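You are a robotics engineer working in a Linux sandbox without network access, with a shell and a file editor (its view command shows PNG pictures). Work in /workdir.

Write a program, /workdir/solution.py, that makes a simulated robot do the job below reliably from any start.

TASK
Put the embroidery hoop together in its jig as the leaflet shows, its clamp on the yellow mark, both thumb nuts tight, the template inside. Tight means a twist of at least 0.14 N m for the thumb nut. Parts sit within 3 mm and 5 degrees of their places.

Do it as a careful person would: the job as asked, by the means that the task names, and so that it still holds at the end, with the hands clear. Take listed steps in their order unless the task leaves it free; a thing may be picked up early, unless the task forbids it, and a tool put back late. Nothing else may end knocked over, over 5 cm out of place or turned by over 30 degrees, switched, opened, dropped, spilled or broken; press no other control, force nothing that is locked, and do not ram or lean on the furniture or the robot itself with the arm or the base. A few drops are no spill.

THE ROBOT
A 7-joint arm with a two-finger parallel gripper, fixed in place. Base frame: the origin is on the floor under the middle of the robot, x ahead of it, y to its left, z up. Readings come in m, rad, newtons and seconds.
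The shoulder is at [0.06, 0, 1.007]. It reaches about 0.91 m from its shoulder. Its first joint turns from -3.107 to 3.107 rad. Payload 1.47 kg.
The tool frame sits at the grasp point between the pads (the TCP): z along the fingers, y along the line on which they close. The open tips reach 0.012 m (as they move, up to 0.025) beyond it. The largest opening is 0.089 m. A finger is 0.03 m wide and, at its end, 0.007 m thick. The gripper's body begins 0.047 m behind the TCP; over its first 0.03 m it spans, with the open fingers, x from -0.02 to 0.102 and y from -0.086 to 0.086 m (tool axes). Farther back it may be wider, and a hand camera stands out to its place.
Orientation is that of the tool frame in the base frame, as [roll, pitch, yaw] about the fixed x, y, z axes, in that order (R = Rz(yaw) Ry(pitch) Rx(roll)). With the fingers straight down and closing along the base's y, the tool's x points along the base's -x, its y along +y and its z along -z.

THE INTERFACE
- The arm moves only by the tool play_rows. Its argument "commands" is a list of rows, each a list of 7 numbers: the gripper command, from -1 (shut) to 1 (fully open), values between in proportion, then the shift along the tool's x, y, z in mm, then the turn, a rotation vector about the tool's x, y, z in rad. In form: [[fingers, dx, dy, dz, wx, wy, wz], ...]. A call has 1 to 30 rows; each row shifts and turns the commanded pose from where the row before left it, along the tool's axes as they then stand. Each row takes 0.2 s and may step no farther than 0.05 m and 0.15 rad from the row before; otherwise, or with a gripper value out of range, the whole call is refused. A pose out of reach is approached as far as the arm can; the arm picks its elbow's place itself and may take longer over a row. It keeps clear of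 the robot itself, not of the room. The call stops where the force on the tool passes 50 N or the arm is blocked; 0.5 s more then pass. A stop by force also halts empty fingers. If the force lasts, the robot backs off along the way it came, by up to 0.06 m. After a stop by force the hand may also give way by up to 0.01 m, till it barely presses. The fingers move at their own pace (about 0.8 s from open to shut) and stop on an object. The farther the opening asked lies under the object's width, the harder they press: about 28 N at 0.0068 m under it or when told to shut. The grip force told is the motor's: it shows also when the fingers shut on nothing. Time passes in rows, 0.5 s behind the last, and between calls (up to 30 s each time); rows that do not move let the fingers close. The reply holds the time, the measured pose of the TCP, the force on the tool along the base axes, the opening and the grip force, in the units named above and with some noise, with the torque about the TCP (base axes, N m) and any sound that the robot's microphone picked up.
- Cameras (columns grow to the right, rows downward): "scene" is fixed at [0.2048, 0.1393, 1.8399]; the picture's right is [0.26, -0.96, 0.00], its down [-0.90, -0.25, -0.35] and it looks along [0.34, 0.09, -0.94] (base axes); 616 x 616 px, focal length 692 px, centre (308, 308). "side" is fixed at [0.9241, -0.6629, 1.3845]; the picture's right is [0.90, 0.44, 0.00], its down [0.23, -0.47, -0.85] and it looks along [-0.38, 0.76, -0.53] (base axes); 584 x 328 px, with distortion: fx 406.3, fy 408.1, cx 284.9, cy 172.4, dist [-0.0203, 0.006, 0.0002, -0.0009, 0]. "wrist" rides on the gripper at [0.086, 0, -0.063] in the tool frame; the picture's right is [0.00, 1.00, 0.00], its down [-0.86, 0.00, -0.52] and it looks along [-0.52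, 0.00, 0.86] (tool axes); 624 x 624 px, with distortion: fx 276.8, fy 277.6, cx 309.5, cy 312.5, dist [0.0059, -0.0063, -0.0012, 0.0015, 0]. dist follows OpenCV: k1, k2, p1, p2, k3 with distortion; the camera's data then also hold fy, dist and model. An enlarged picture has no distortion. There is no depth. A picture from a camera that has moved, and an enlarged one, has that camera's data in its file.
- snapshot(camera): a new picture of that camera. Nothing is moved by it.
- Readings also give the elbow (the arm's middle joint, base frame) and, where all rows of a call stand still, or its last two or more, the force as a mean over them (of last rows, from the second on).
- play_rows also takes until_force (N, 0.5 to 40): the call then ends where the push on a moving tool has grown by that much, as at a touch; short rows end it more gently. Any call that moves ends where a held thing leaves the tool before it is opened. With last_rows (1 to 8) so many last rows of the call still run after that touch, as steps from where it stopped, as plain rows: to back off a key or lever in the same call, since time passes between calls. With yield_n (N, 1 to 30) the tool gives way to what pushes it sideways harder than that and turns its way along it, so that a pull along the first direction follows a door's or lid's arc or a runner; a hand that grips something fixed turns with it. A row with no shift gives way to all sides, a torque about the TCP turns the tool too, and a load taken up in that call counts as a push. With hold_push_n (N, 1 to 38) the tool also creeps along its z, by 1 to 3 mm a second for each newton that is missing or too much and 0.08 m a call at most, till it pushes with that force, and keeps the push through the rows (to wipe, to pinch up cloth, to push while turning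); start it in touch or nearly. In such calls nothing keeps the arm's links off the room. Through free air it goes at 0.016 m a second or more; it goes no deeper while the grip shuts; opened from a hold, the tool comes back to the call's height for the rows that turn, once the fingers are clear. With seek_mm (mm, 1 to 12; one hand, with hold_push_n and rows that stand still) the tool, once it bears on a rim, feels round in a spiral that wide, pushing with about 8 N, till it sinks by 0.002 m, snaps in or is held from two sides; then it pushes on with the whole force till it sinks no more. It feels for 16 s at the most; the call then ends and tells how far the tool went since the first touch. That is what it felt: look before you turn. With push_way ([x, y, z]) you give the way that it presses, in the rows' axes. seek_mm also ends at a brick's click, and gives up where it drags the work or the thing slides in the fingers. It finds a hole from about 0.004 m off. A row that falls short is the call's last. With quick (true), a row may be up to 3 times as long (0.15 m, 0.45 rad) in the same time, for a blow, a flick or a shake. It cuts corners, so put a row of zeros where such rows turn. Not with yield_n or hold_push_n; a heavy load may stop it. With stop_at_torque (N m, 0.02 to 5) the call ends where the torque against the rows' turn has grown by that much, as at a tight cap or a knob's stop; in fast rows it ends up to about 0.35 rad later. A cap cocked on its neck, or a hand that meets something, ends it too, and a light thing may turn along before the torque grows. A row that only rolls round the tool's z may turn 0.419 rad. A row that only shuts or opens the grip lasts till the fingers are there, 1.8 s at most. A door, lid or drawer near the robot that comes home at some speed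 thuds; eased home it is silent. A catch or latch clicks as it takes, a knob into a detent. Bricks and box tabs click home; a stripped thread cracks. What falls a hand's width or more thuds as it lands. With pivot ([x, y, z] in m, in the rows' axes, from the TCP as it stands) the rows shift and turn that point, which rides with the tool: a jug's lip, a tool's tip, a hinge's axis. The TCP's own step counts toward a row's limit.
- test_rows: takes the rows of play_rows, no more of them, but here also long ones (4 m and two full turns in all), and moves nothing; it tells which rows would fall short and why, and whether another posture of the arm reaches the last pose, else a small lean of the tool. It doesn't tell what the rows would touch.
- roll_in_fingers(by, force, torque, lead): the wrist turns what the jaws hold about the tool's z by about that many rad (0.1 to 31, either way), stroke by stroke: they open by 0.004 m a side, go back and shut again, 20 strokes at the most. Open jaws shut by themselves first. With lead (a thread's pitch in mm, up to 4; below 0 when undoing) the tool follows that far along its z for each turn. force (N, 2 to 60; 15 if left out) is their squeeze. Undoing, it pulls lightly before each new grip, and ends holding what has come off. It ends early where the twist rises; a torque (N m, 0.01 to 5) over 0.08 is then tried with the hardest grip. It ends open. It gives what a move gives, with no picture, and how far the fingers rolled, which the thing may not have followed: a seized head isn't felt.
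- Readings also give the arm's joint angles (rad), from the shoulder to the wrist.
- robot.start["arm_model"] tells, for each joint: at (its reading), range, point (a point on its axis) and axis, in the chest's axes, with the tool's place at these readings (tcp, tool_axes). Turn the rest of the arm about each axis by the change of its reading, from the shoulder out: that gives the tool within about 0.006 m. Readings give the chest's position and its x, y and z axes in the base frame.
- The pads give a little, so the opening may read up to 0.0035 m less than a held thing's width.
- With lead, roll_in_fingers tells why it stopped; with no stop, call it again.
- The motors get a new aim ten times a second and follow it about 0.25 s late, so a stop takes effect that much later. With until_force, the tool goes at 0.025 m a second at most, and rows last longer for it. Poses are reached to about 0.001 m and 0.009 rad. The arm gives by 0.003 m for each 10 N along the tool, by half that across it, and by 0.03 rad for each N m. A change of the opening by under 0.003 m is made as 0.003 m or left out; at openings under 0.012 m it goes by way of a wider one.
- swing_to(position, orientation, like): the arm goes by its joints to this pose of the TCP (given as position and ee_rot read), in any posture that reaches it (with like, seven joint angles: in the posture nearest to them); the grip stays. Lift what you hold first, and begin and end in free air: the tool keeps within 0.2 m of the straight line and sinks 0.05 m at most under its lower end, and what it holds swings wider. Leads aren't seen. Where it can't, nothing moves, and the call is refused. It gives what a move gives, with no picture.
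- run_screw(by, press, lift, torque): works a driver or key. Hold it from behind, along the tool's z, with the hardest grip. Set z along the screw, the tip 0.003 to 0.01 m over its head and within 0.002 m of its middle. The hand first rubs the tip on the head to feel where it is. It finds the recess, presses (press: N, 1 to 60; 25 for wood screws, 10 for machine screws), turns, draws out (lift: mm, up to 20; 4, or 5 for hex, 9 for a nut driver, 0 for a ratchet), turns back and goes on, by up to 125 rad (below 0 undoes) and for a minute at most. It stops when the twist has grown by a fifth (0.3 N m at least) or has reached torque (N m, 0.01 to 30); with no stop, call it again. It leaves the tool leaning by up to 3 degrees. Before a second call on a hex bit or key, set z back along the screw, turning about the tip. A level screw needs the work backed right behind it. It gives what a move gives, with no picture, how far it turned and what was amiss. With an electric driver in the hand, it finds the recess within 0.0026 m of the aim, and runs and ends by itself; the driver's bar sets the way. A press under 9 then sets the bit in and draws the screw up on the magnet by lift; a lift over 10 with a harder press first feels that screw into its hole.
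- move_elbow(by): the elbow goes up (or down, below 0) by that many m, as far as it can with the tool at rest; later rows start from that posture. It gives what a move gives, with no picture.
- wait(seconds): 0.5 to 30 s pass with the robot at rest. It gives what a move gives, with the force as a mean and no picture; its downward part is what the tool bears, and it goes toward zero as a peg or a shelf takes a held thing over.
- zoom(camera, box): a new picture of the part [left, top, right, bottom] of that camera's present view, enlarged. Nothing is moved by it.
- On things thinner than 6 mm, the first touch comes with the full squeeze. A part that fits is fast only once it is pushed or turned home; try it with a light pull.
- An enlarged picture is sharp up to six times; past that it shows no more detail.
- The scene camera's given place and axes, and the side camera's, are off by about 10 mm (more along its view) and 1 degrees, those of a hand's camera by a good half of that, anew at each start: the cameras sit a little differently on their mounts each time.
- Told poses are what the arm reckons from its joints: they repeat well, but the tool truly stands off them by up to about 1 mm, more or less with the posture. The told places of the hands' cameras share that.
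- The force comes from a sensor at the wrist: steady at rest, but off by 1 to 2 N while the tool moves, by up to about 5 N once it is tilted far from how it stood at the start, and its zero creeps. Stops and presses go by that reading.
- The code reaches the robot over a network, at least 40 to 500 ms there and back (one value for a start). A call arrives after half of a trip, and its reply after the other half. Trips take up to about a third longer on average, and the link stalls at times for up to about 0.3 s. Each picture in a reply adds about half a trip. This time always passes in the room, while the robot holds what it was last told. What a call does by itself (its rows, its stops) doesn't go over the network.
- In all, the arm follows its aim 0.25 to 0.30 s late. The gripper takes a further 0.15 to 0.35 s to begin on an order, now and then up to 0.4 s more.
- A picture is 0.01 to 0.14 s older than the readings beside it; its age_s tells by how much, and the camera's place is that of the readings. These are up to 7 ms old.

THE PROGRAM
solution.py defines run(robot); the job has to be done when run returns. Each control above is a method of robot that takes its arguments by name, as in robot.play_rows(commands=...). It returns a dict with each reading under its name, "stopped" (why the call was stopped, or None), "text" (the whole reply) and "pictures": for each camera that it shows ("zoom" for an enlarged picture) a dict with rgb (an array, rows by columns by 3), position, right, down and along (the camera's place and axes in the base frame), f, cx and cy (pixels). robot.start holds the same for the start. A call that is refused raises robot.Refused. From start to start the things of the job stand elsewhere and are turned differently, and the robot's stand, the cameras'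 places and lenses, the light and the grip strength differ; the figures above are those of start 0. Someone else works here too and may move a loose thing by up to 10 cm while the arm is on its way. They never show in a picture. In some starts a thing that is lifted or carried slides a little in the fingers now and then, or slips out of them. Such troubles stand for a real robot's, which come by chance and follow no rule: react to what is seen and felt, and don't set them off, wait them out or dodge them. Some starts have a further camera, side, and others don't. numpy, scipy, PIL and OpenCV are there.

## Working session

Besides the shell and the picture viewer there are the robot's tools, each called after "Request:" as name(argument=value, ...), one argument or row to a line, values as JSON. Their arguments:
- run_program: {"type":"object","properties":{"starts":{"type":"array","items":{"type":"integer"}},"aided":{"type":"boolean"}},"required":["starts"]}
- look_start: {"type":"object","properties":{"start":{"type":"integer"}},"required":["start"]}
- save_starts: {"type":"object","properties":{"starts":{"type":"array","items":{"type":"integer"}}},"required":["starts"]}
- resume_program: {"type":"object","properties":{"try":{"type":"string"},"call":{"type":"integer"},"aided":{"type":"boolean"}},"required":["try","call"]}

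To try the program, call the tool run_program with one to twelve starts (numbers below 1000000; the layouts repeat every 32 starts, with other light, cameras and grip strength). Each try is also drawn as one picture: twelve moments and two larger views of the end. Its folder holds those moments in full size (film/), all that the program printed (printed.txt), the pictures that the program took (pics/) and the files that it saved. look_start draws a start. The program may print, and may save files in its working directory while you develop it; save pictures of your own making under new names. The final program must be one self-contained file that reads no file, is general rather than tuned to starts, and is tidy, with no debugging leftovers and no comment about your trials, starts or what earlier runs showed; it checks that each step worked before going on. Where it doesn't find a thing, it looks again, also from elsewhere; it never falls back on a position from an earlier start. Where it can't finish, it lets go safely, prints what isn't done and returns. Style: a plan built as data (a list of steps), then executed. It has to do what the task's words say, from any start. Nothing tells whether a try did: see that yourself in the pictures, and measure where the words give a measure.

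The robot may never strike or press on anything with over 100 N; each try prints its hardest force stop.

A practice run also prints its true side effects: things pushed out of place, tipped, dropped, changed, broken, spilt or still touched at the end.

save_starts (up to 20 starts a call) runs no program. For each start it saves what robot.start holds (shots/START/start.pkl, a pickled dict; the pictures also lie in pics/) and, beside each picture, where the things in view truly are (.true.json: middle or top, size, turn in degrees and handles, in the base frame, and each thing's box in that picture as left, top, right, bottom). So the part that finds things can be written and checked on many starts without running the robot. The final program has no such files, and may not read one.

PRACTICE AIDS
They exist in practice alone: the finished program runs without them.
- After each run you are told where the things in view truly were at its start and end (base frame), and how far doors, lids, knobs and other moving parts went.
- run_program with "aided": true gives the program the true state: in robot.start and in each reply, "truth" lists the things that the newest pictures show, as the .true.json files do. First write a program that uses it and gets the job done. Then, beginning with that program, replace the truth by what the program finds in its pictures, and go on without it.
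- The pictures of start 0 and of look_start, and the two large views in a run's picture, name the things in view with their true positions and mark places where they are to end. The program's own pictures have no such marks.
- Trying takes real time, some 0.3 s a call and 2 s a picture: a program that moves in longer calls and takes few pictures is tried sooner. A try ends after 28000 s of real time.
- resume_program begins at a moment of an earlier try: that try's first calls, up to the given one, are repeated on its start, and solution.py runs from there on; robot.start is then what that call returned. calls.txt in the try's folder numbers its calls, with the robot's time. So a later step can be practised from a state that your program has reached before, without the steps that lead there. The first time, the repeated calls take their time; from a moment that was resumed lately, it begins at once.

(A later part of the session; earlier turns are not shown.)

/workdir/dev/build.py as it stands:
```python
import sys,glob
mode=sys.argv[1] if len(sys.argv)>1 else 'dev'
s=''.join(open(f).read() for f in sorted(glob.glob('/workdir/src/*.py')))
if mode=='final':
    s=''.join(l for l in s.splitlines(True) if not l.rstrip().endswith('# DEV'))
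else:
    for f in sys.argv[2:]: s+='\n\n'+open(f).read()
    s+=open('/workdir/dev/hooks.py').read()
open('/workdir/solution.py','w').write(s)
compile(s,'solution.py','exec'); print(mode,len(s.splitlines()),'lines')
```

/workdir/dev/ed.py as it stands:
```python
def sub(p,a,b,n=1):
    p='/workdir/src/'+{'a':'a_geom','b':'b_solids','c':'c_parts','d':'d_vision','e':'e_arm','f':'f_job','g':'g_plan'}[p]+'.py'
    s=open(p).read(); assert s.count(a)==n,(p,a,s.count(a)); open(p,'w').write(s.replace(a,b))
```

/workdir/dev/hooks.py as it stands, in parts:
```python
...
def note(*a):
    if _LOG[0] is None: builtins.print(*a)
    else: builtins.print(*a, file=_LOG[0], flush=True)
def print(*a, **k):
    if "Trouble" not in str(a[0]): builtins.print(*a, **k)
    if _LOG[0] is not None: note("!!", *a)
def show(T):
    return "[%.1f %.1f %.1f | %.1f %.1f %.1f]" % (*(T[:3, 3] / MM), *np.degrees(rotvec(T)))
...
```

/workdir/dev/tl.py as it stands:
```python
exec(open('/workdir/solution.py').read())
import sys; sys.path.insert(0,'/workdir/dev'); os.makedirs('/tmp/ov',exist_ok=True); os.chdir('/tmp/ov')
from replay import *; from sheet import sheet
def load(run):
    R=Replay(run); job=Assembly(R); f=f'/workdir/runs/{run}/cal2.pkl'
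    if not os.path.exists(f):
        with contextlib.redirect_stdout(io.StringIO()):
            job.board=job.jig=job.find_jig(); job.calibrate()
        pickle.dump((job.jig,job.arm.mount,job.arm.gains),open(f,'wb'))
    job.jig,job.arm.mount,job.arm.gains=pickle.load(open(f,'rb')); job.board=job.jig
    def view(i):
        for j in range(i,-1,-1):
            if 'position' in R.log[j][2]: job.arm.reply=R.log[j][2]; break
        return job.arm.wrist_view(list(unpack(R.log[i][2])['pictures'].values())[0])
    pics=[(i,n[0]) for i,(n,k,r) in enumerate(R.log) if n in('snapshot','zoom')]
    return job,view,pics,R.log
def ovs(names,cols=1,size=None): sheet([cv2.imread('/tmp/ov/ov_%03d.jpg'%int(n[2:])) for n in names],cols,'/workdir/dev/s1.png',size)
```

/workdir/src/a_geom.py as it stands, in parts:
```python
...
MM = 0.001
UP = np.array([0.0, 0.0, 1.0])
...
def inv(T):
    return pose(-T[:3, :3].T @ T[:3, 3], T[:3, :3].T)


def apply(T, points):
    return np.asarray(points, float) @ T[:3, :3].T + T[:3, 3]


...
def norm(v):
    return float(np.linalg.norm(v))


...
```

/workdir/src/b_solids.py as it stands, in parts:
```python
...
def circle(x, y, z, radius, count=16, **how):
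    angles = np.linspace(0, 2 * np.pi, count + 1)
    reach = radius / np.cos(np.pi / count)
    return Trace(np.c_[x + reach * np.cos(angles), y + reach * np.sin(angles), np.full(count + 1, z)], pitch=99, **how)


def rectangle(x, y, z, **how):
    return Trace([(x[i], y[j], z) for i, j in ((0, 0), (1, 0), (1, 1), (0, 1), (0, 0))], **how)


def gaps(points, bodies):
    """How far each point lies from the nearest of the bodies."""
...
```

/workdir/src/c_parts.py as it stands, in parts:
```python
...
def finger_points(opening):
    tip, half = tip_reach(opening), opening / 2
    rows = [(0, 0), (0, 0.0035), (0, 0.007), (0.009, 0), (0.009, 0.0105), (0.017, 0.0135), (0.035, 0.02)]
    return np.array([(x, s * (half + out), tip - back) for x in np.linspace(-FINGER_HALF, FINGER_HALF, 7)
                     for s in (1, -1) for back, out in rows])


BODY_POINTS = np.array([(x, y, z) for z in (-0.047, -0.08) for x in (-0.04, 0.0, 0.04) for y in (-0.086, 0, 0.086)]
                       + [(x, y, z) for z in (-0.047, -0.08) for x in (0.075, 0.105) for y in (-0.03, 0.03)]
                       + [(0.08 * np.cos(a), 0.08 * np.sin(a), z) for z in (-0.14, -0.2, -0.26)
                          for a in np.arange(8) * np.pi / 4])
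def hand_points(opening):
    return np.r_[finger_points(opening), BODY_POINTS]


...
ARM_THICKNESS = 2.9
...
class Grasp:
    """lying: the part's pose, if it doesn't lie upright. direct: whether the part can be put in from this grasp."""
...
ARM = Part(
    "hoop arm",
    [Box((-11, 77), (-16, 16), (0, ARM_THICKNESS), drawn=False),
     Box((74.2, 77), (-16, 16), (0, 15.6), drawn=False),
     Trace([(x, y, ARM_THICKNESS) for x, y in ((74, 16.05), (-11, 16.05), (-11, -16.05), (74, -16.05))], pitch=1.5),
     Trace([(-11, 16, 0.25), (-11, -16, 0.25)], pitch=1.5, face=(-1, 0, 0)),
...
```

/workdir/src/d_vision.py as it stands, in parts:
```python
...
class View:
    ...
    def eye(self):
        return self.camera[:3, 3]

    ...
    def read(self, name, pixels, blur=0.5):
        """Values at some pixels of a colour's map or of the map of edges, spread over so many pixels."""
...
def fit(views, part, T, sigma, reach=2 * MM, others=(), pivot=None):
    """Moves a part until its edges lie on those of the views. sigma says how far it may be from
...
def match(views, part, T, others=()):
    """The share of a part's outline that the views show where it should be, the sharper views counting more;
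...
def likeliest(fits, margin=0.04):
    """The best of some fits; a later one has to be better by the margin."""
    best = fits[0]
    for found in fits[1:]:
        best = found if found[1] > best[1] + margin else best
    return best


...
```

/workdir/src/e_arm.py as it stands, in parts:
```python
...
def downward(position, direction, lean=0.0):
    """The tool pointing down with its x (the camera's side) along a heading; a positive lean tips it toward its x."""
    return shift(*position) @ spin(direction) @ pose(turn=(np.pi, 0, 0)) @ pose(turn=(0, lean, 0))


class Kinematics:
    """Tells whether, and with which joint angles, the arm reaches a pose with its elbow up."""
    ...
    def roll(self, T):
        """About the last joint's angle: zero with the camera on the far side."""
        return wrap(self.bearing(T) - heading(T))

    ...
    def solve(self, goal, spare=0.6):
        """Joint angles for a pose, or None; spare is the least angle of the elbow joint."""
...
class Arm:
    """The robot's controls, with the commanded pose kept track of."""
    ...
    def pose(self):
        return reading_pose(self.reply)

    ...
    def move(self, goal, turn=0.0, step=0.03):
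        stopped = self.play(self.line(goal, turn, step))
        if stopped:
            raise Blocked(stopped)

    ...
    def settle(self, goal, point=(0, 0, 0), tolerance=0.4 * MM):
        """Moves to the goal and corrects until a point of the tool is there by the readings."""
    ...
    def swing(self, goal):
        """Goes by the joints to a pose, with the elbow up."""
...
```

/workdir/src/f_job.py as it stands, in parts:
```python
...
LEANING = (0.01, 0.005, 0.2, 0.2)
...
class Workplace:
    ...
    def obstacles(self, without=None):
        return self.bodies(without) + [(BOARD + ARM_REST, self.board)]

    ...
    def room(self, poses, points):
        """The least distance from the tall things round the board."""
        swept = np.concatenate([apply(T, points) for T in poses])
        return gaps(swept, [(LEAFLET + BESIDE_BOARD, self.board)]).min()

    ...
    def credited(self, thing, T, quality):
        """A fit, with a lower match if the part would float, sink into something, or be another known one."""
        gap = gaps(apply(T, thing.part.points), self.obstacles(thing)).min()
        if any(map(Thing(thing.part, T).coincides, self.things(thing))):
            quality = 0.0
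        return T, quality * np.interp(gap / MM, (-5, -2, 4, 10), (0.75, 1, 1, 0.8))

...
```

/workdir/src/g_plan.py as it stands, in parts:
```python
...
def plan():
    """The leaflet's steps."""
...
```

```bash
cd /workdir && sed -n '28,66p' runs/018_start37/log.txt | cut -c1-200; python dev/build.py dev; cat > dev/x1.py <<'E'
exec(open('/workdir/dev/tl.py').read())
job,view,pics,log=load('018_start37')
k=job.kinematics
print(show(job.jig), k.shoulder)
steps=plan()
for st in steps[2:4]:
    seat=job.jig@st.seat
    for g in ARM.grasps[:1]+ARM.grasps[7:8]:
        goal=seat@g.pose
        print(st.words, round(k.roll(goal),2), [None if k.solve(goal,s) is None else k.solve(goal,s).round(2) for s in (0.6,0.5)], job.room([goal],hand_points(0.032)))
        f=apply(goal,finger_points(0.032)); print(gaps(f,job.obstacles()).min())
E
python dev/x1.py
```

```text
base 0.96 [-0.1 0.6 0.0 | 0.0 -0.0 0.5] ov12
above [0.2 0.3 13.8 | -0.2 0.1 -0.1]
lowered [-0.2 0.0 5.7 | -0.3 0.1 -0.0] False [-0.1, -0.2, 0.2] [-0.02, 0.04, 0.01]
base 0.95 [-0.4 0.9 0.1 | 0.0 -0.0 0.5] ov13
check inner ring 0.8 [-0.1 -0.6 -0.0 | 0.0 0.0 -0.4] middle off [-0.5  0.3] ov14
== the right arm on its ear 158.0
choose hoop arm 2.43 [41.0 0.0 16.7 | 0.0 180.0 0.0] rolls -2.24 -1.97
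measure hoop arm 0.93 [201.8 -139.4 -1.1 | 0.0 -0.0 -0.0] [0.93, 0.93] #111 err 0 tilt 0/0 ov15
measure hoop arm 0.97 [201.9 -139.4 -0.9 | 0.0 -0.0 -0.0] [0.97, 0.97] #116 err 1 tilt 0/0 ov16
shut hoop arm 0.0316 28.0 [0.2, -0.1, 0.3] [0.4 0.2 0.1 | 0.3 0.0 -0.1]
grip hoop arm [0.93] change [0.1 0.1 -0.2 | -0.0 -0.1 0.0] w 0.0316 ov17
grip hoop arm [0.91] change [-0.0 0.0 -0.0 | -0.0 -0.0 0.0] w 0.0316 ov18
base 0.66 [-0.4 0.3 0.0 | 0.0 -0.0 -0.5] ov19
!! Trouble: the hoop arm sits askew in the fingers
measure hoop arm 0.94 [201.1 -139.9 -1.4 | -1.7 -0.5 0.1] [0.94, 0.97] #144 err 1 tilt 2/0 ov20
== the right arm on its ear 210.3
choose hoop arm 1.65 [41.0 0.0 16.7 | 0.0 180.0 0.0] rolls -2.24 -1.97
measure hoop arm 0.89 [201.0 -139.9 -1.4 | -1.7 -0.5 0.1] [0.89, 0.94] #149 err 0 tilt 2/0 ov21
measure hoop arm 0.93 [201.0 -139.8 -1.3 | -1.7 -0.4 0.1] [0.93, 0.98] #154 err 1 tilt 2/0 ov22
shut hoop arm 0.032 27.4 [-0.1, 0.2, 0.6] [-0.2 0.2 -0.2 | 0.1 -0.2 0.2]
grip hoop arm [0.95] change [0.1 0.3 -0.1 | 1.9 0.1 -0.2] w 0.032 ov23
grip hoop arm [0.91] change [-0.1 0.1 0.2 | -0.1 0.1 -0.1] w 0.032 ov24
base 0.64 [-0.5 0.1 0.0 | 0.0 -0.0 -0.5] ov25
!! Trouble: the hoop arm sits askew in the fingers
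measure hoop arm 0.96 [202.5 -140.8 -1.3 | -0.0 0.0 -0.0] [0.96, 0.96] #183 err 0 tilt 0/0 ov26
== the right arm on its ear 278.0
choose hoop arm 2.46 [41.0 0.0 16.7 | 0.0 180.0 0.0] rolls -2.24 -1.97
measure hoop arm 0.93 [202.7 -140.4 -1.3 | -0.0 0.0 -0.0] [0.93, 0.93] #189 err 0 tilt 0/0 ov27
measure hoop arm 0.97 [202.9 -140.5 -1.0 | -0.0 -0.1 -0.0] [0.97, 0.97] #194 err 0 tilt 0/0 ov28
shut hoop arm 0.032 28.4 [-0.2, 0.3, 0.2] [0.3 0.2 -0.6 | 0.2 0.2 -0.2]
grip hoop arm [0.93] change [-0.6 0.0 0.3 | 0.2 0.3 0.0] w 0.032 ov29
grip hoop arm [0.92] change [-0.1 0.0 0.1 | -0.2 0.0 -0.0] w 0.032 ov30
base 0.66 [-0.5 0.3 -0.0 | -0.0 -0.0 -0.5] ov31
above [0.4 0.0 14.6 | -0.4 0.0 -0.1]
lowered [0.4 0.0 0.1 | -0.4 0.0 -0.1] True [-0.2, -0.2, 0.8] [-0.03, -0.03, 0.01]
base 0.53 [-0.5 0.1 0.0 | -0.0 -0.0 -0.5] ov32
check hoop arm 0.9 [0.3 0.4 0.1 | 0.0 -0.0 0.1] middle off [-0.1 -0.4] ov33
== the left arm on its ear 336.7
choose hoop arm 0.77 [41.0 0.0 16.7 | 0.0 180.0 0.0] rolls 0.86 1.5
dev 1996 lines
[647.4 350.0 762.4 | 0.0 0.0 -44.9] [ 0.0601 -0.      1.007 ]
the right arm on its ear -1.97 [None, array([ 0.38,  1.23,  0.  ,  0.6 , -0.  ,  1.31, -1.97])] 0.06537304844611415
0.0025802374632989825
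the right arm on its ear 1.17 [array([ 0.38,  1.23,  0.  ,  0.6 , -0.  ,  1.31,  1.17]), array([ 0.38,  1.23,  0.  ,  0.6 , -0.  ,  1.31,  1.17])] 0.06537304844611415
0.0025802374632989825
the left arm on its ear 1.49 [array([ 0.71,  0.86,  0.  ,  1.26, -0.  ,  1.02,  1.49]), array([ 0.71,  0.86,  0.  ,  1.26, -0.  ,  1.02,  1.49])] 0.06537304844611415
0.002580237463298875
the left arm on its ear -1.65 [array([ 0.71,  0.86,  0.  ,  1.26, -0.  ,  1.02, -1.65]), array([ 0.71,  0.86,  0.  ,  1.26, -0.  ,  1.02, -1.65])] 0.06537304844611415
0.002580237463298875
```

```bash
cd /workdir; ls shots | sort -n | tr '\n' ' '; cat dev/ed.py; sed -n '/^def versus/,$p' dev/hooks.py
```

```text
0 1 2 3 4 5 6 7 8 9 10 11 12 13 14 15 def sub(p,a,b,n=1):
    p='/workdir/src/'+{'a':'a_geom','b':'b_solids','c':'c_parts','d':'d_vision','e':'e_arm','f':'f_job','g':'g_plan'}[p]+'.py'
    s=open(p).read(); assert s.count(a)==n,(p,a,s.count(a)); open(p,'w').write(s.replace(a,b))
def versus(job, part, T):
    """the nearest true thing of that kind, and the call's number"""
    log = getattr(job.arm.robot, "log", None)
    if not log or _LOG[0] is None: return ""
    true = [x for x in log[-1][2].get("truth", []) if part.name in x["name"] and "centre" in x]
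    if not true: return "#%d" % (len(log) - 1)
    m = apply(T, part.middle)
    x = min(true, key=lambda x: norm(m - x["centre"]))
    return "#%d err %.0f tilt %.0f/%s" % (len(log) - 1, norm(m - x["centre"]) / MM, np.degrees(tilt(T)), x.get("tilt"))
class _Logged:
    def __init__(self, robot):
        self._r, self.start, self.Refused, self.log = robot, robot.start, robot.Refused, []
        self.log.append(("start", {}, self._pack(robot.start)))
    def _pack(self, r):
        r = dict(r)
        r["pictures"] = {k: dict(p, rgb=cv2.imencode(".jpg", np.ascontiguousarray(p["rgb"]), [cv2.IMWRITE_JPEG_QUALITY, 97, cv2.IMWRITE_JPEG_SAMPLING_FACTOR, cv2.IMWRITE_JPEG_SAMPLING_FACTOR_444])[1]) for k, p in r.get("pictures", {}).items()}
        return r
    def __getattr__(self, name):
        def call(**k):
            r = getattr(self._r, name)(**k)
            self.log.append((name, k, self._pack(r)))
            t = r.get("text", "")
            if (r.get("stopped") and "force on the tool changed" not in r["stopped"]) or name == "roll_in_fingers" or "sound" in t or "heard" in t:
                note("   <%d %s> %s" % (len(self.log) - 1, name, " / ".join(l for l in t.split("\n") if not l.startswith(("position", "ee_rot", "joint", "elbow", "chest", "mean", "grasp")))[:400]))
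            return r
        return call
_run = run
def run(robot):
    robot = _Logged(robot)
    _LOG[0] = open("log.txt", "w")
    t = time.process_time()
    try:
        _run(robot)
    except Exception:
        print(traceback.format_exc())
    finally:
        print("calls", len(robot.log), "cpu %.0f" % (time.process_time() - t))
        pickle.dump(robot.log, open("log.pkl", "wb"))
_carry = Assembly.carry_out
def _carry_out(self, steps):
    try:
        _carry(self, steps)
    finally:
        if self.jig is not None: pickle.dump((self.board, self.arm.mount, self.arm.gains), open("cal2.pkl", "wb"))
Assembly.carry_out = _carry_out
```

```bash
cd /workdir && cat > dev/x2.py <<'E'
exec(open('/workdir/dev/tl.py').read())
import glob
for f in sorted(glob.glob('/workdir/runs/01[5-9]*/log.pkl')+glob.glob('/workdir/runs/010*/log.pkl')):
    log=pickle.load(open(f,'rb'))
    q=np.array([r['joint angles'] for n,k,r in log if 'joint angles' in r])
    oor=[(i,r['joint angles'][3], round(norm(np.array(r['position'])-[0.06,0,1.007]),3)) for i,(n,k,r) in enumerate(log) if 'out of reach' in r.get('text','')]
    print(f.split('/')[-2], 'min q3 %.2f'%q[:,3].min(), oor[:4])
E
python dev/x2.py; cat > dev/x3.py <<'E'
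exec(open('/workdir/dev/tl.py').read())
import glob,json
for s in range(16):
    st=pickle.load(open(f'/workdir/shots/{s}/start.pkl','rb')); k=Kinematics(st)
    tr={}
    for f in glob.glob(f'/workdir/shots/{s}/pics/*.true.json'):
        j=json.load(open(f)); j=j if isinstance(j,list) else j.get('things',j)
        for t in j: tr.setdefault(t['name'],t)
    if s==0: print(list(tr), tr[[n for n in tr if 'jig' in n][0]])
    j=tr[[n for n in tr if 'jig' in n][0]]
    print(s,k.shoulder.round(3),j.get('centre') or j.get('top'),j.get('turn') or j.get('yaw'))
E
python dev/x3.py
```

```text
010_start0 min q3 0.88 []
010_start13 min q3 -0.07 [(209, -0.065, 0.669), (214, 0.407, 0.671)]
010_start7 min q3 1.36 []
010_start9 min q3 0.31 [(549, 0.307, 0.644)]
015_start1 min q3 0.59 []
015_start13 min q3 0.60 []
015_start14 min q3 0.62 []
015_start4 min q3 0.80 []
016_start11 min q3 0.56 [(224, 1.595, 0.623), (229, 1.581, 0.615), (263, 1.597, 0.622), (268, 1.581, 0.616)]
016_start12 min q3 0.61 []
016_start35 min q3 0.87 [(413, 1.948, 0.549), (418, 1.932, 0.541)]
016_start41 min q3 0.55 []
016_start6 min q3 1.16 [(226, 1.799, 0.581), (231, 1.785, 0.573)]
016_start8 min q3 0.81 []
017_start35 min q3 0.58 []
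017_start6 min q3 1.18 []
018_start32 min q3 0.72 []
018_start34 min q3 0.77 []
018_start37 min q3 0.45 []
018_start39 min q3 1.45 []
018_start42 min q3 0.59 []
018_start47 min q3 0.91 []
019_start33 min q3 0.62 []
019_start43 min q3 0.55 []
019_start44 min q3 0.62 []
019_start45 min q3 0.59 []Traceback (most recent call last):
  File "/workdir/dev/x3.py", line 9, in <module>
    if s==0: print(list(tr), tr[[n for n in tr if 'jig' in n][0]])
                                ~~~~~~~~~~~~~~~~~~~~~~~~~~~~~^^^
IndexError: list index out of range
```

```bash
cd /workdir && cat > dev/x3.py <<'E'
exec(open('/workdir/dev/tl.py').read())
import glob,json
seen={}
for f in sorted(glob.glob('/workdir/runs/*/cal2.pkl')):
    s=int(f.split('start')[1].split('/')[0])%32
    seen[s]=pickle.load(open(f,'rb'))[0]
for s in sorted(seen):
    st=pickle.load(open(f'/workdir/shots/{s}/start.pkl','rb')); k=Kinematics(st)
    J=seen[s]
    sh=apply(inv(J),k.shoulder)
    steps=plan()
    q=[k.solve(J@steps[2].seat@ARM.grasps[0].pose,0.2)]
    print(s,(sh/MM).round(0),show(J),None if q[0] is None else q[0][3].round(2))
E
python dev/x3.py
```

```text
0 [-220. -562.  245.] [611.8 243.8 762.0 | 0.0 0.0 -44.8] 1.34
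1 [-218. -563.  244.] [611.9 244.3 762.4 | 0.0 0.0 -45.0] 1.34
2 [-218. -562.  245.] [611.9 243.3 761.7 | 0.0 0.0 -45.0] 1.34
3 [-208. -496.  246.] [555.0 -210.4 761.3 | -0.0 -0.0 -90.2] 1.7
4 [-217. -613.  245.] [646.8 279.3 762.1 | 0.0 0.0 -45.1] 0.98
5 [-168. -663.  245.] [647.4 350.0 762.4 | 0.0 0.0 -44.9] 0.6
6 [-160. -495.  245.] [554.9 -160.1 762.1 | -0.0 -0.0 -90.0] 1.83
7 [ -69. -563.  245.] [505.8 350.4 762.2 | 0.0 0.0 -44.9] 1.7
8 [-123. -612.  244.] [576.7 349.8 762.7 | 0.0 0.0 -44.5] 1.32
9 [-218. -612.  245.] [647.0 278.8 761.8 | 0.0 0.0 -45.0] 0.98
10 [-166. -663.  246.] [646.4 350.2 761.0 | 0.0 0.0 -45.1] 0.63
11 [-159. -544.  245.] [604.5 -160.2 762.0 | -0.0 -0.0 -90.1] 1.61
12 [-159. -495.  245.] [554.7 -160.6 762.1 | -0.0 -0.0 -90.2] 1.83
13 [-217. -613.  245.] [647.3 278.8 762.3 | 0.0 0.0 -45.1] 0.98
14 [-116. -563.  244.] [540.8 315.2 763.1 | 0.0 0.0 -45.1] 1.61
15 [-267. -563.  245.] [646.9 208.5 762.4 | 0.0 0.0 -45.0] 1.14
```

```bash
cd /workdir && cat > dev/reach.py <<'E'
def run(robot):
    arm = Arm(robot); k = arm.kinematics
    b = 0.0
    def at(r, z=0.86): return downward((0.06 + r * np.cos(b), r * np.sin(b), z), b + 1.2)
    arm.swing(at(0.5, 1.0))
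    arm.move(at(0.66, 0.95))
    for z in (0.93,):
        for r in np.arange(0.66, 0.74, 0.005):
            T = at(r, z); q = k.solve(T, 0.05)
            try:
                arm.move(T); e = inv(T) @ arm.pose
                arm.settle(T)
                print(round(r, 3), None if q is None else q[3].round(2), np.round(arm.reply["joint angles"], 2), show(e), show(inv(T) @ arm.pose), round(arm.reply["time"], 1))
            except Trouble as t:
                print(round(r, 3), None if q is None else q[3].round(2), "trouble", t, np.round(arm.reply["joint angles"], 2), show(inv(T) @ arm.pose)); break
    arm.move(at(0.6, 1.0))
E
python dev/build.py dev dev/reach.py
```

```text
dev 2014 lines
```

Request:
run_program(
  starts=[5],
  aided=true,
)

```text
start 5: the program ran to its end; ended at 48 s after 49 calls; force stops 0; side effects: none; picture: runs/020_start5/film.png
truly, at the start (base frame, m): outer ring middle [0.311, 0.423, 0.751], turned 61.0 degrees; inner ring middle [0.907, 0.132, 0.761], turned -125.0 degrees; hoop arm middle [0.671, 0.042, 0.769], turned -45.0 degrees; hoop arm middle [0.715, 0.085, 0.769], turned -45.0 degrees; centring template middle [0.454, 0.509, 0.76], turned -124.0 degrees; thumb nut middle [0.616, 0.146, 0.754], turned -110.0 degrees; thumb nut middle [0.451, 0.28, 0.754], turned 92.0 degrees; hoop jig middle [0.646, 0.348, 0.763], turned -45.0 degrees; orange banded cone middle [0.204, 0.525, 0.787], turned 115.0 degrees; purple banded cone middle [0.259, 0.58, 0.787], turned -105.0 degrees; hoop board middle [0.668, 0.371, 0.743], turned -45.0 degrees
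truly, at the end (base frame, m): outer ring middle [0.311, 0.423, 0.751], turned 61.0 degrees; inner ring middle [0.907, 0.132, 0.761], turned -125.0 degrees; hoop arm middle [0.671, 0.042, 0.769], turned -45.0 degrees; hoop arm middle [0.715, 0.085, 0.769], turned -45.0 degrees; centring template middle [0.454, 0.509, 0.76], turned -124.0 degrees; thumb nut middle [0.616, 0.146, 0.754], turned -110.0 degrees; thumb nut middle [0.451, 0.28, 0.754], turned 92.0 degrees; arm rest middle [0.693, 0.063, 0.753], turned -45.0 degrees; hoop jig middle [0.646, 0.348, 0.763], turned -45.0 degrees
0.66 1.11 [ 0.02  0.72 -0.03  1.12  0.02  1.3  -1.21] [-0.3 -1.0 0.3 | -0.0 0.1 -0.1] [0.3 0.2 0.1 | -0.0 0.1 -0.1] 10.9
0.665 1.07 [ 0.01  0.74 -0.03  1.07  0.02  1.32 -1.21] [-1.1 -0.0 -0.1 | -0.0 0.1 -0.1] [-1.0 0.3 -1.3 | -0.1 0.1 -0.1] 17.2
0.67 1.02 [ 0.01  0.77 -0.03  1.03  0.02  1.34 -1.21] [-0.5 -0.1 -0.7 | -0.0 0.1 -0.1] [-0.7 -0.2 -0.2 | -0.0 0.1 -0.1] 23.8
0.675 0.97 [ 0.01  0.8  -0.03  0.98  0.02  1.36 -1.21] [-0.2 -0.2 -0.6 | -0.0 0.1 -0.1] [-0.2 -0.2 -0.2 | -0.0 0.1 -0.1] 25.6
0.68 0.92 [ 0.01  0.84 -0.02  0.92  0.02  1.38 -1.21] [-0.1 0.0 -0.6 | -0.1 0.1 -0.1] [-0.2 -0.2 -0.2 | -0.0 0.1 -0.1] 27.4
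0.685 0.86 [ 0.01  0.88 -0.02  0.85  0.02  1.41 -1.21] [-0.9 -0.1 0.3 | -0.0 0.1 -0.1] [-0.2 0.8 0.6 | -0.0 0.1 -0.1] 33.6
0.69 0.78 [ 0.01  0.91 -0.02  0.79  0.02  1.44 -1.21] [-0.5 0.1 0.4 | -0.0 0.1 -0.1] [0.7 -0.4 0.1 | -0.0 0.1 -0.1] 39.8
0.695 0.69 [ 0.01  0.96 -0.02  0.7   0.02  1.48 -1.21] [-0.2 0.2 -0.4 | -0.1 0.1 -0.1] [-0.1 -0.1 0.0 | -0.0 0.1 -0.1] 41.5
0.7 0.56 [ 0.01  1.04 -0.02  0.56  0.02  1.54 -1.21] [0.2 0.6 -0.4 | -0.1 0.1 -0.1] [0.1 0.4 -0.4 | 0.0 0.1 -0.2] 43.3
0.705 None trouble a pose is out of reach [ 0.    1.1  -0.02  0.44  0.02  1.59 -1.21] [-0.2 -1.6 0.2 | -0.2 0.2 -0.1]
calls 50 cpu 0
```

```bash
cd /workdir && cp -r src dev/src_v3
cat > dev/x4.py <<'E'
import sys; sys.path.insert(0,'/workdir/dev')
from ed import sub
sub('c','''class Part:
''','''def arm_grasps():
    """An arm is taken across its plate or by its flange; a fallen one so that it can be tipped toward upright."""
    grasps = [Grasp(x, 0, tip_z, s * np.pi / 2, 32, lean, cost + (s < 0), play=10.0)
              for x, tip_z, cost in ((41, -7.5, 0), (66, 1.0, 3), (44, -3, 4), (56, -3, 4), (20, -3, 6), (4, -3, 8))
              for s in (1, -1) for lean in (0, 0.1, -0.1, 0.2, -0.2, 0.3, -0.3)]
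    grasps += [Grasp(75.5, y, tip_z, closing, 3, lean, cost=6.0 + abs(y) / 5 + tip_z - 4.5, play=14.0)
               for y in (0, 10, -10) for tip_z in (4.5, 8) for closing in (0, np.pi) for lean in (0, 0.15, -0.15, 0.3, -0.3)]
    on_top = pose((0, 0, 1.6 * MM), (0, -0.145, 0)) @ TURNED_OVER
    grasps += [Grasp(x, 0, tip_z, s * np.pi / 2, 32, lean, cost=tip_z, play=10.0, lying=on_top, direct=False)
               for s, lean, x in ((-1, -0.45, 60), (1, 0.9, 62)) for tip_z in (1.5, 5)]
    grasps += [Grasp(75.5, -s * 20, tip_z, closing + (s > 0) * np.pi, 3, lean, cost=3, play=14.0,
                     lying=pose((0, 0, 16 * MM), (s * np.pi / 2, 0, 0)), direct=False)
               for s in (1, -1) for closing, lean, tip_z in ((0, 0, 18), (np.pi, 0.4, 8))]
    return grasps


class Part:
''')
sub('c','''     circle(0, 0, ARM_THICKNESS, 3.0, 24), circle(18, 0, ARM_THICKNESS, 3.0, 24)],
    period=2 * np.pi, face=ARM_THICKNESS, colour="pale", extent=((-11, 77), (-16, 16), 16),
    postures=((0, 0), (np.pi, 0)),
    grasps=[Grasp(x, 0, tip_z, s * np.pi / 2, 32, lean, cost + (s < 0), play=10.0)
            for x, tip_z, cost in ((41, -7.5, 0), (66, 1.0, 3), (44, -3, 4), (56, -3, 4), (20, -3, 6), (4, -3, 8))
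            for s in (1, -1) for lean in (0, 0.1, -0.1, 0.2, -0.2, 0.3, -0.3)]
    + [Grasp(75.5, y, tip_z, closing, 3, lean, cost=6.0 + abs(y) / 5 + tip_z - 4.5, play=14.0)
       for y in (0, 10, -10) for tip_z in (4.5, 8) for closing in (0, np.pi) for lean in (0, 0.15, -0.15, 0.3, -0.3)])
''','''     rectangle((-11, 77), (-16.05, 16.05), 0, pitch=1.5, face=-UP)]
    + [circle(x, 0, z, 3.0, 24, face=face) for x in (0, 18) for z, face in ((ARM_THICKNESS, UP), (0, -UP))],
    period=2 * np.pi, face=ARM_THICKNESS, colour="pale", extent=((-11, 77), (-16, 16), 16),
    postures=list(itertools.product((0, np.pi), (0, np.pi / 2, -np.pi / 2))), grasps=arm_grasps())
''')
sub('c','''CORNERS = list(''','''TURNED_OVER = pose((0, 0, ARM_THICKNESS * MM), (np.pi, 0, 0))
CORNERS = list(''')
sub('f','''        T, quality = likeliest(fits, 0.06)
        note("measure"''','''        T, quality = likeliest(fits, 0.06)
        if part is ARM:
            fits = [(T, quality), self.credited(thing, *fit(views, part, T @ TURNED_OVER, LEANING, 2 * MM, others))]
            T, quality = likeliest(fits)
        note("measure"''')
sub('f','''"""Measures a lying part: as it lay, flat in one of its postures, or leaning. Returns the match."""''',
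 '''"""Measures a lying part: as it lay, flat in one of its postures, or leaning; an arm also turned over,
        for its plate looks the same from below. Returns the match."""''')
sub('g','''self.kinematics.solve(goal) is not None and gaps''','''self.kinematics.solve(goal, 0.5) is not None and gaps''')
E
python dev/x4.py && python dev/build.py dev && cat > dev/x5.py <<'E'
exec(open('/workdir/dev/tl.py').read())
for g in ARM.grasps[-8:]:
    print(show(g.pose))
on_top = pose((0, 0, 1.6 * MM), (0, -0.145, 0)) @ TURNED_OVER
print(apply(on_top, np.array([(-11,0,2.9),(77,0,15.6),(77,0,0),(60,0,0)])*MM)/MM)
for g in ARM.grasps[-8:-4]:
    T=on_top@g.pose; print('tool x',T[:3,0].round(2),'z',T[:3,2].round(2),'lowest hand', (apply(T,BODY_POINTS)[:,2].min()/MM).round(1), (apply(T,finger_points(g.opening))[:,2].min()/MM).round(1), 'up', inv(g.pose)[:3,2].round(2))
for g in ARM.grasps[-4:]:
    print('self gap', (gaps(apply(g.pose,finger_points(g.opening)),[(ARM.solids,np.eye(4))]).min()/MM).round(1), 'up', inv(g.pose)[:3,2].round(2))
E
python dev/x5.py; ls dev/w*.py; cat dev/w3.py | head -40
```

```text
dev 2013 lines
[73.8 0.0 -14.6 | 0.0 -34.1 -0.0]
[74.3 0.0 -18.1 | 0.0 -34.1 -0.0]
[83.9 0.0 -11.4 | -89.8 -0.0 156.0]
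[84.4 0.0 -14.9 | -89.8 -0.0 156.0]
[75.5 26.1 20.0 | 69.3 -69.3 69.3]
[75.5 19.9 29.4 | 85.8 85.8 -56.9]
[75.5 -26.1 20.0 | -69.3 -69.3 -69.3]
[75.5 -19.9 29.4 | -85.8 85.8 56.9]
[[-10.8846  -0.       0.0106]
 [ 78.027   -0.       0.1592]
 [ 75.7729   0.      15.5955]
 [ 58.9513   0.      13.1391]]
tool x [ 0.9   0.   -0.43] z [-0.43 -0.   -0.9 ] lowest hand 26.2 1.8 up [0.56 0.   0.83]
tool x [ 0.9   0.   -0.43] z [-0.43 -0.   -0.9 ] lowest hand 29.7 5.3 up [0.56 0.   0.83]
tool x [-0.62  0.    0.78] z [-0.78  0.   -0.62] lowest hand 25.8 1.2 up [-0.86 -0.    0.5 ]
tool x [-0.62  0.    0.78] z [-0.78  0.   -0.62] lowest hand 29.3 4.7 up [-0.86 -0.    0.5 ]
self gap 1.6 up [ 1. -0. -0.]
self gap 2.6 up [-0.92  0.   -0.39]
self gap 1.6 up [ 1.  0. -0.]
self gap 2.6 up [-0.92  0.   -0.39]
dev/w1.py
dev/w2.py
dev/w3.py
import json,cv2,numpy as np,pickle
ims=[]
for s in (1,3,6,9,12,15,2,4,5,7,8):
    d=json.load(open(f'/workdir/shots/{s}/pics/000_scene.true.json'))
    st=pickle.load(open(f'/workdir/shots/{s}/start.pkl','rb')); p=st['pictures']['scene']
    import glob
    L=None
    for f in glob.glob(f'/workdir/shots/{s}/pics/*.true.json'):
        for x in json.load(open(f))['things']:
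            if x['name']=='leaflet' and 'centre' in x: L=x
    if L is None: continue
    a=np.radians(L['yaw']); ex=np.array([np.cos(a),np.sin(a),0]); ey=np.array([-np.sin(a),np.cos(a),0]); c=np.array(L['centre'])
    P=[c+u*0.22*ex+v*(0.05*ey+np.array([0,0,0.14]))-0.045*ey for u,v in ((-1,1),(1,1),(1,-1),(-1,-1))]
    R=np.array([p['right'],p['down'],p['along']]); q=(np.array(P)-p['position'])@R.T
    px=(q[:,:2]/q[:,2:]*p['f']+[p['cx'],p['cy']]).astype(np.float32)
    H=cv2.getPerspectiveTransform(px,np.float32([[0,0],[480,0],[480,330],[0,330]]))
    ims.append(cv2.warpPerspective(p['rgb'],H,(480,330),flags=cv2.INTER_CUBIC)[...,::-1])
while len(ims)<6: ims.append(ims[0]*0)
cv2.imwrite('/workdir/dev/s1.png',np.vstack([np.hstack(ims[:3]),np.hstack(ims[3:6])]))
```

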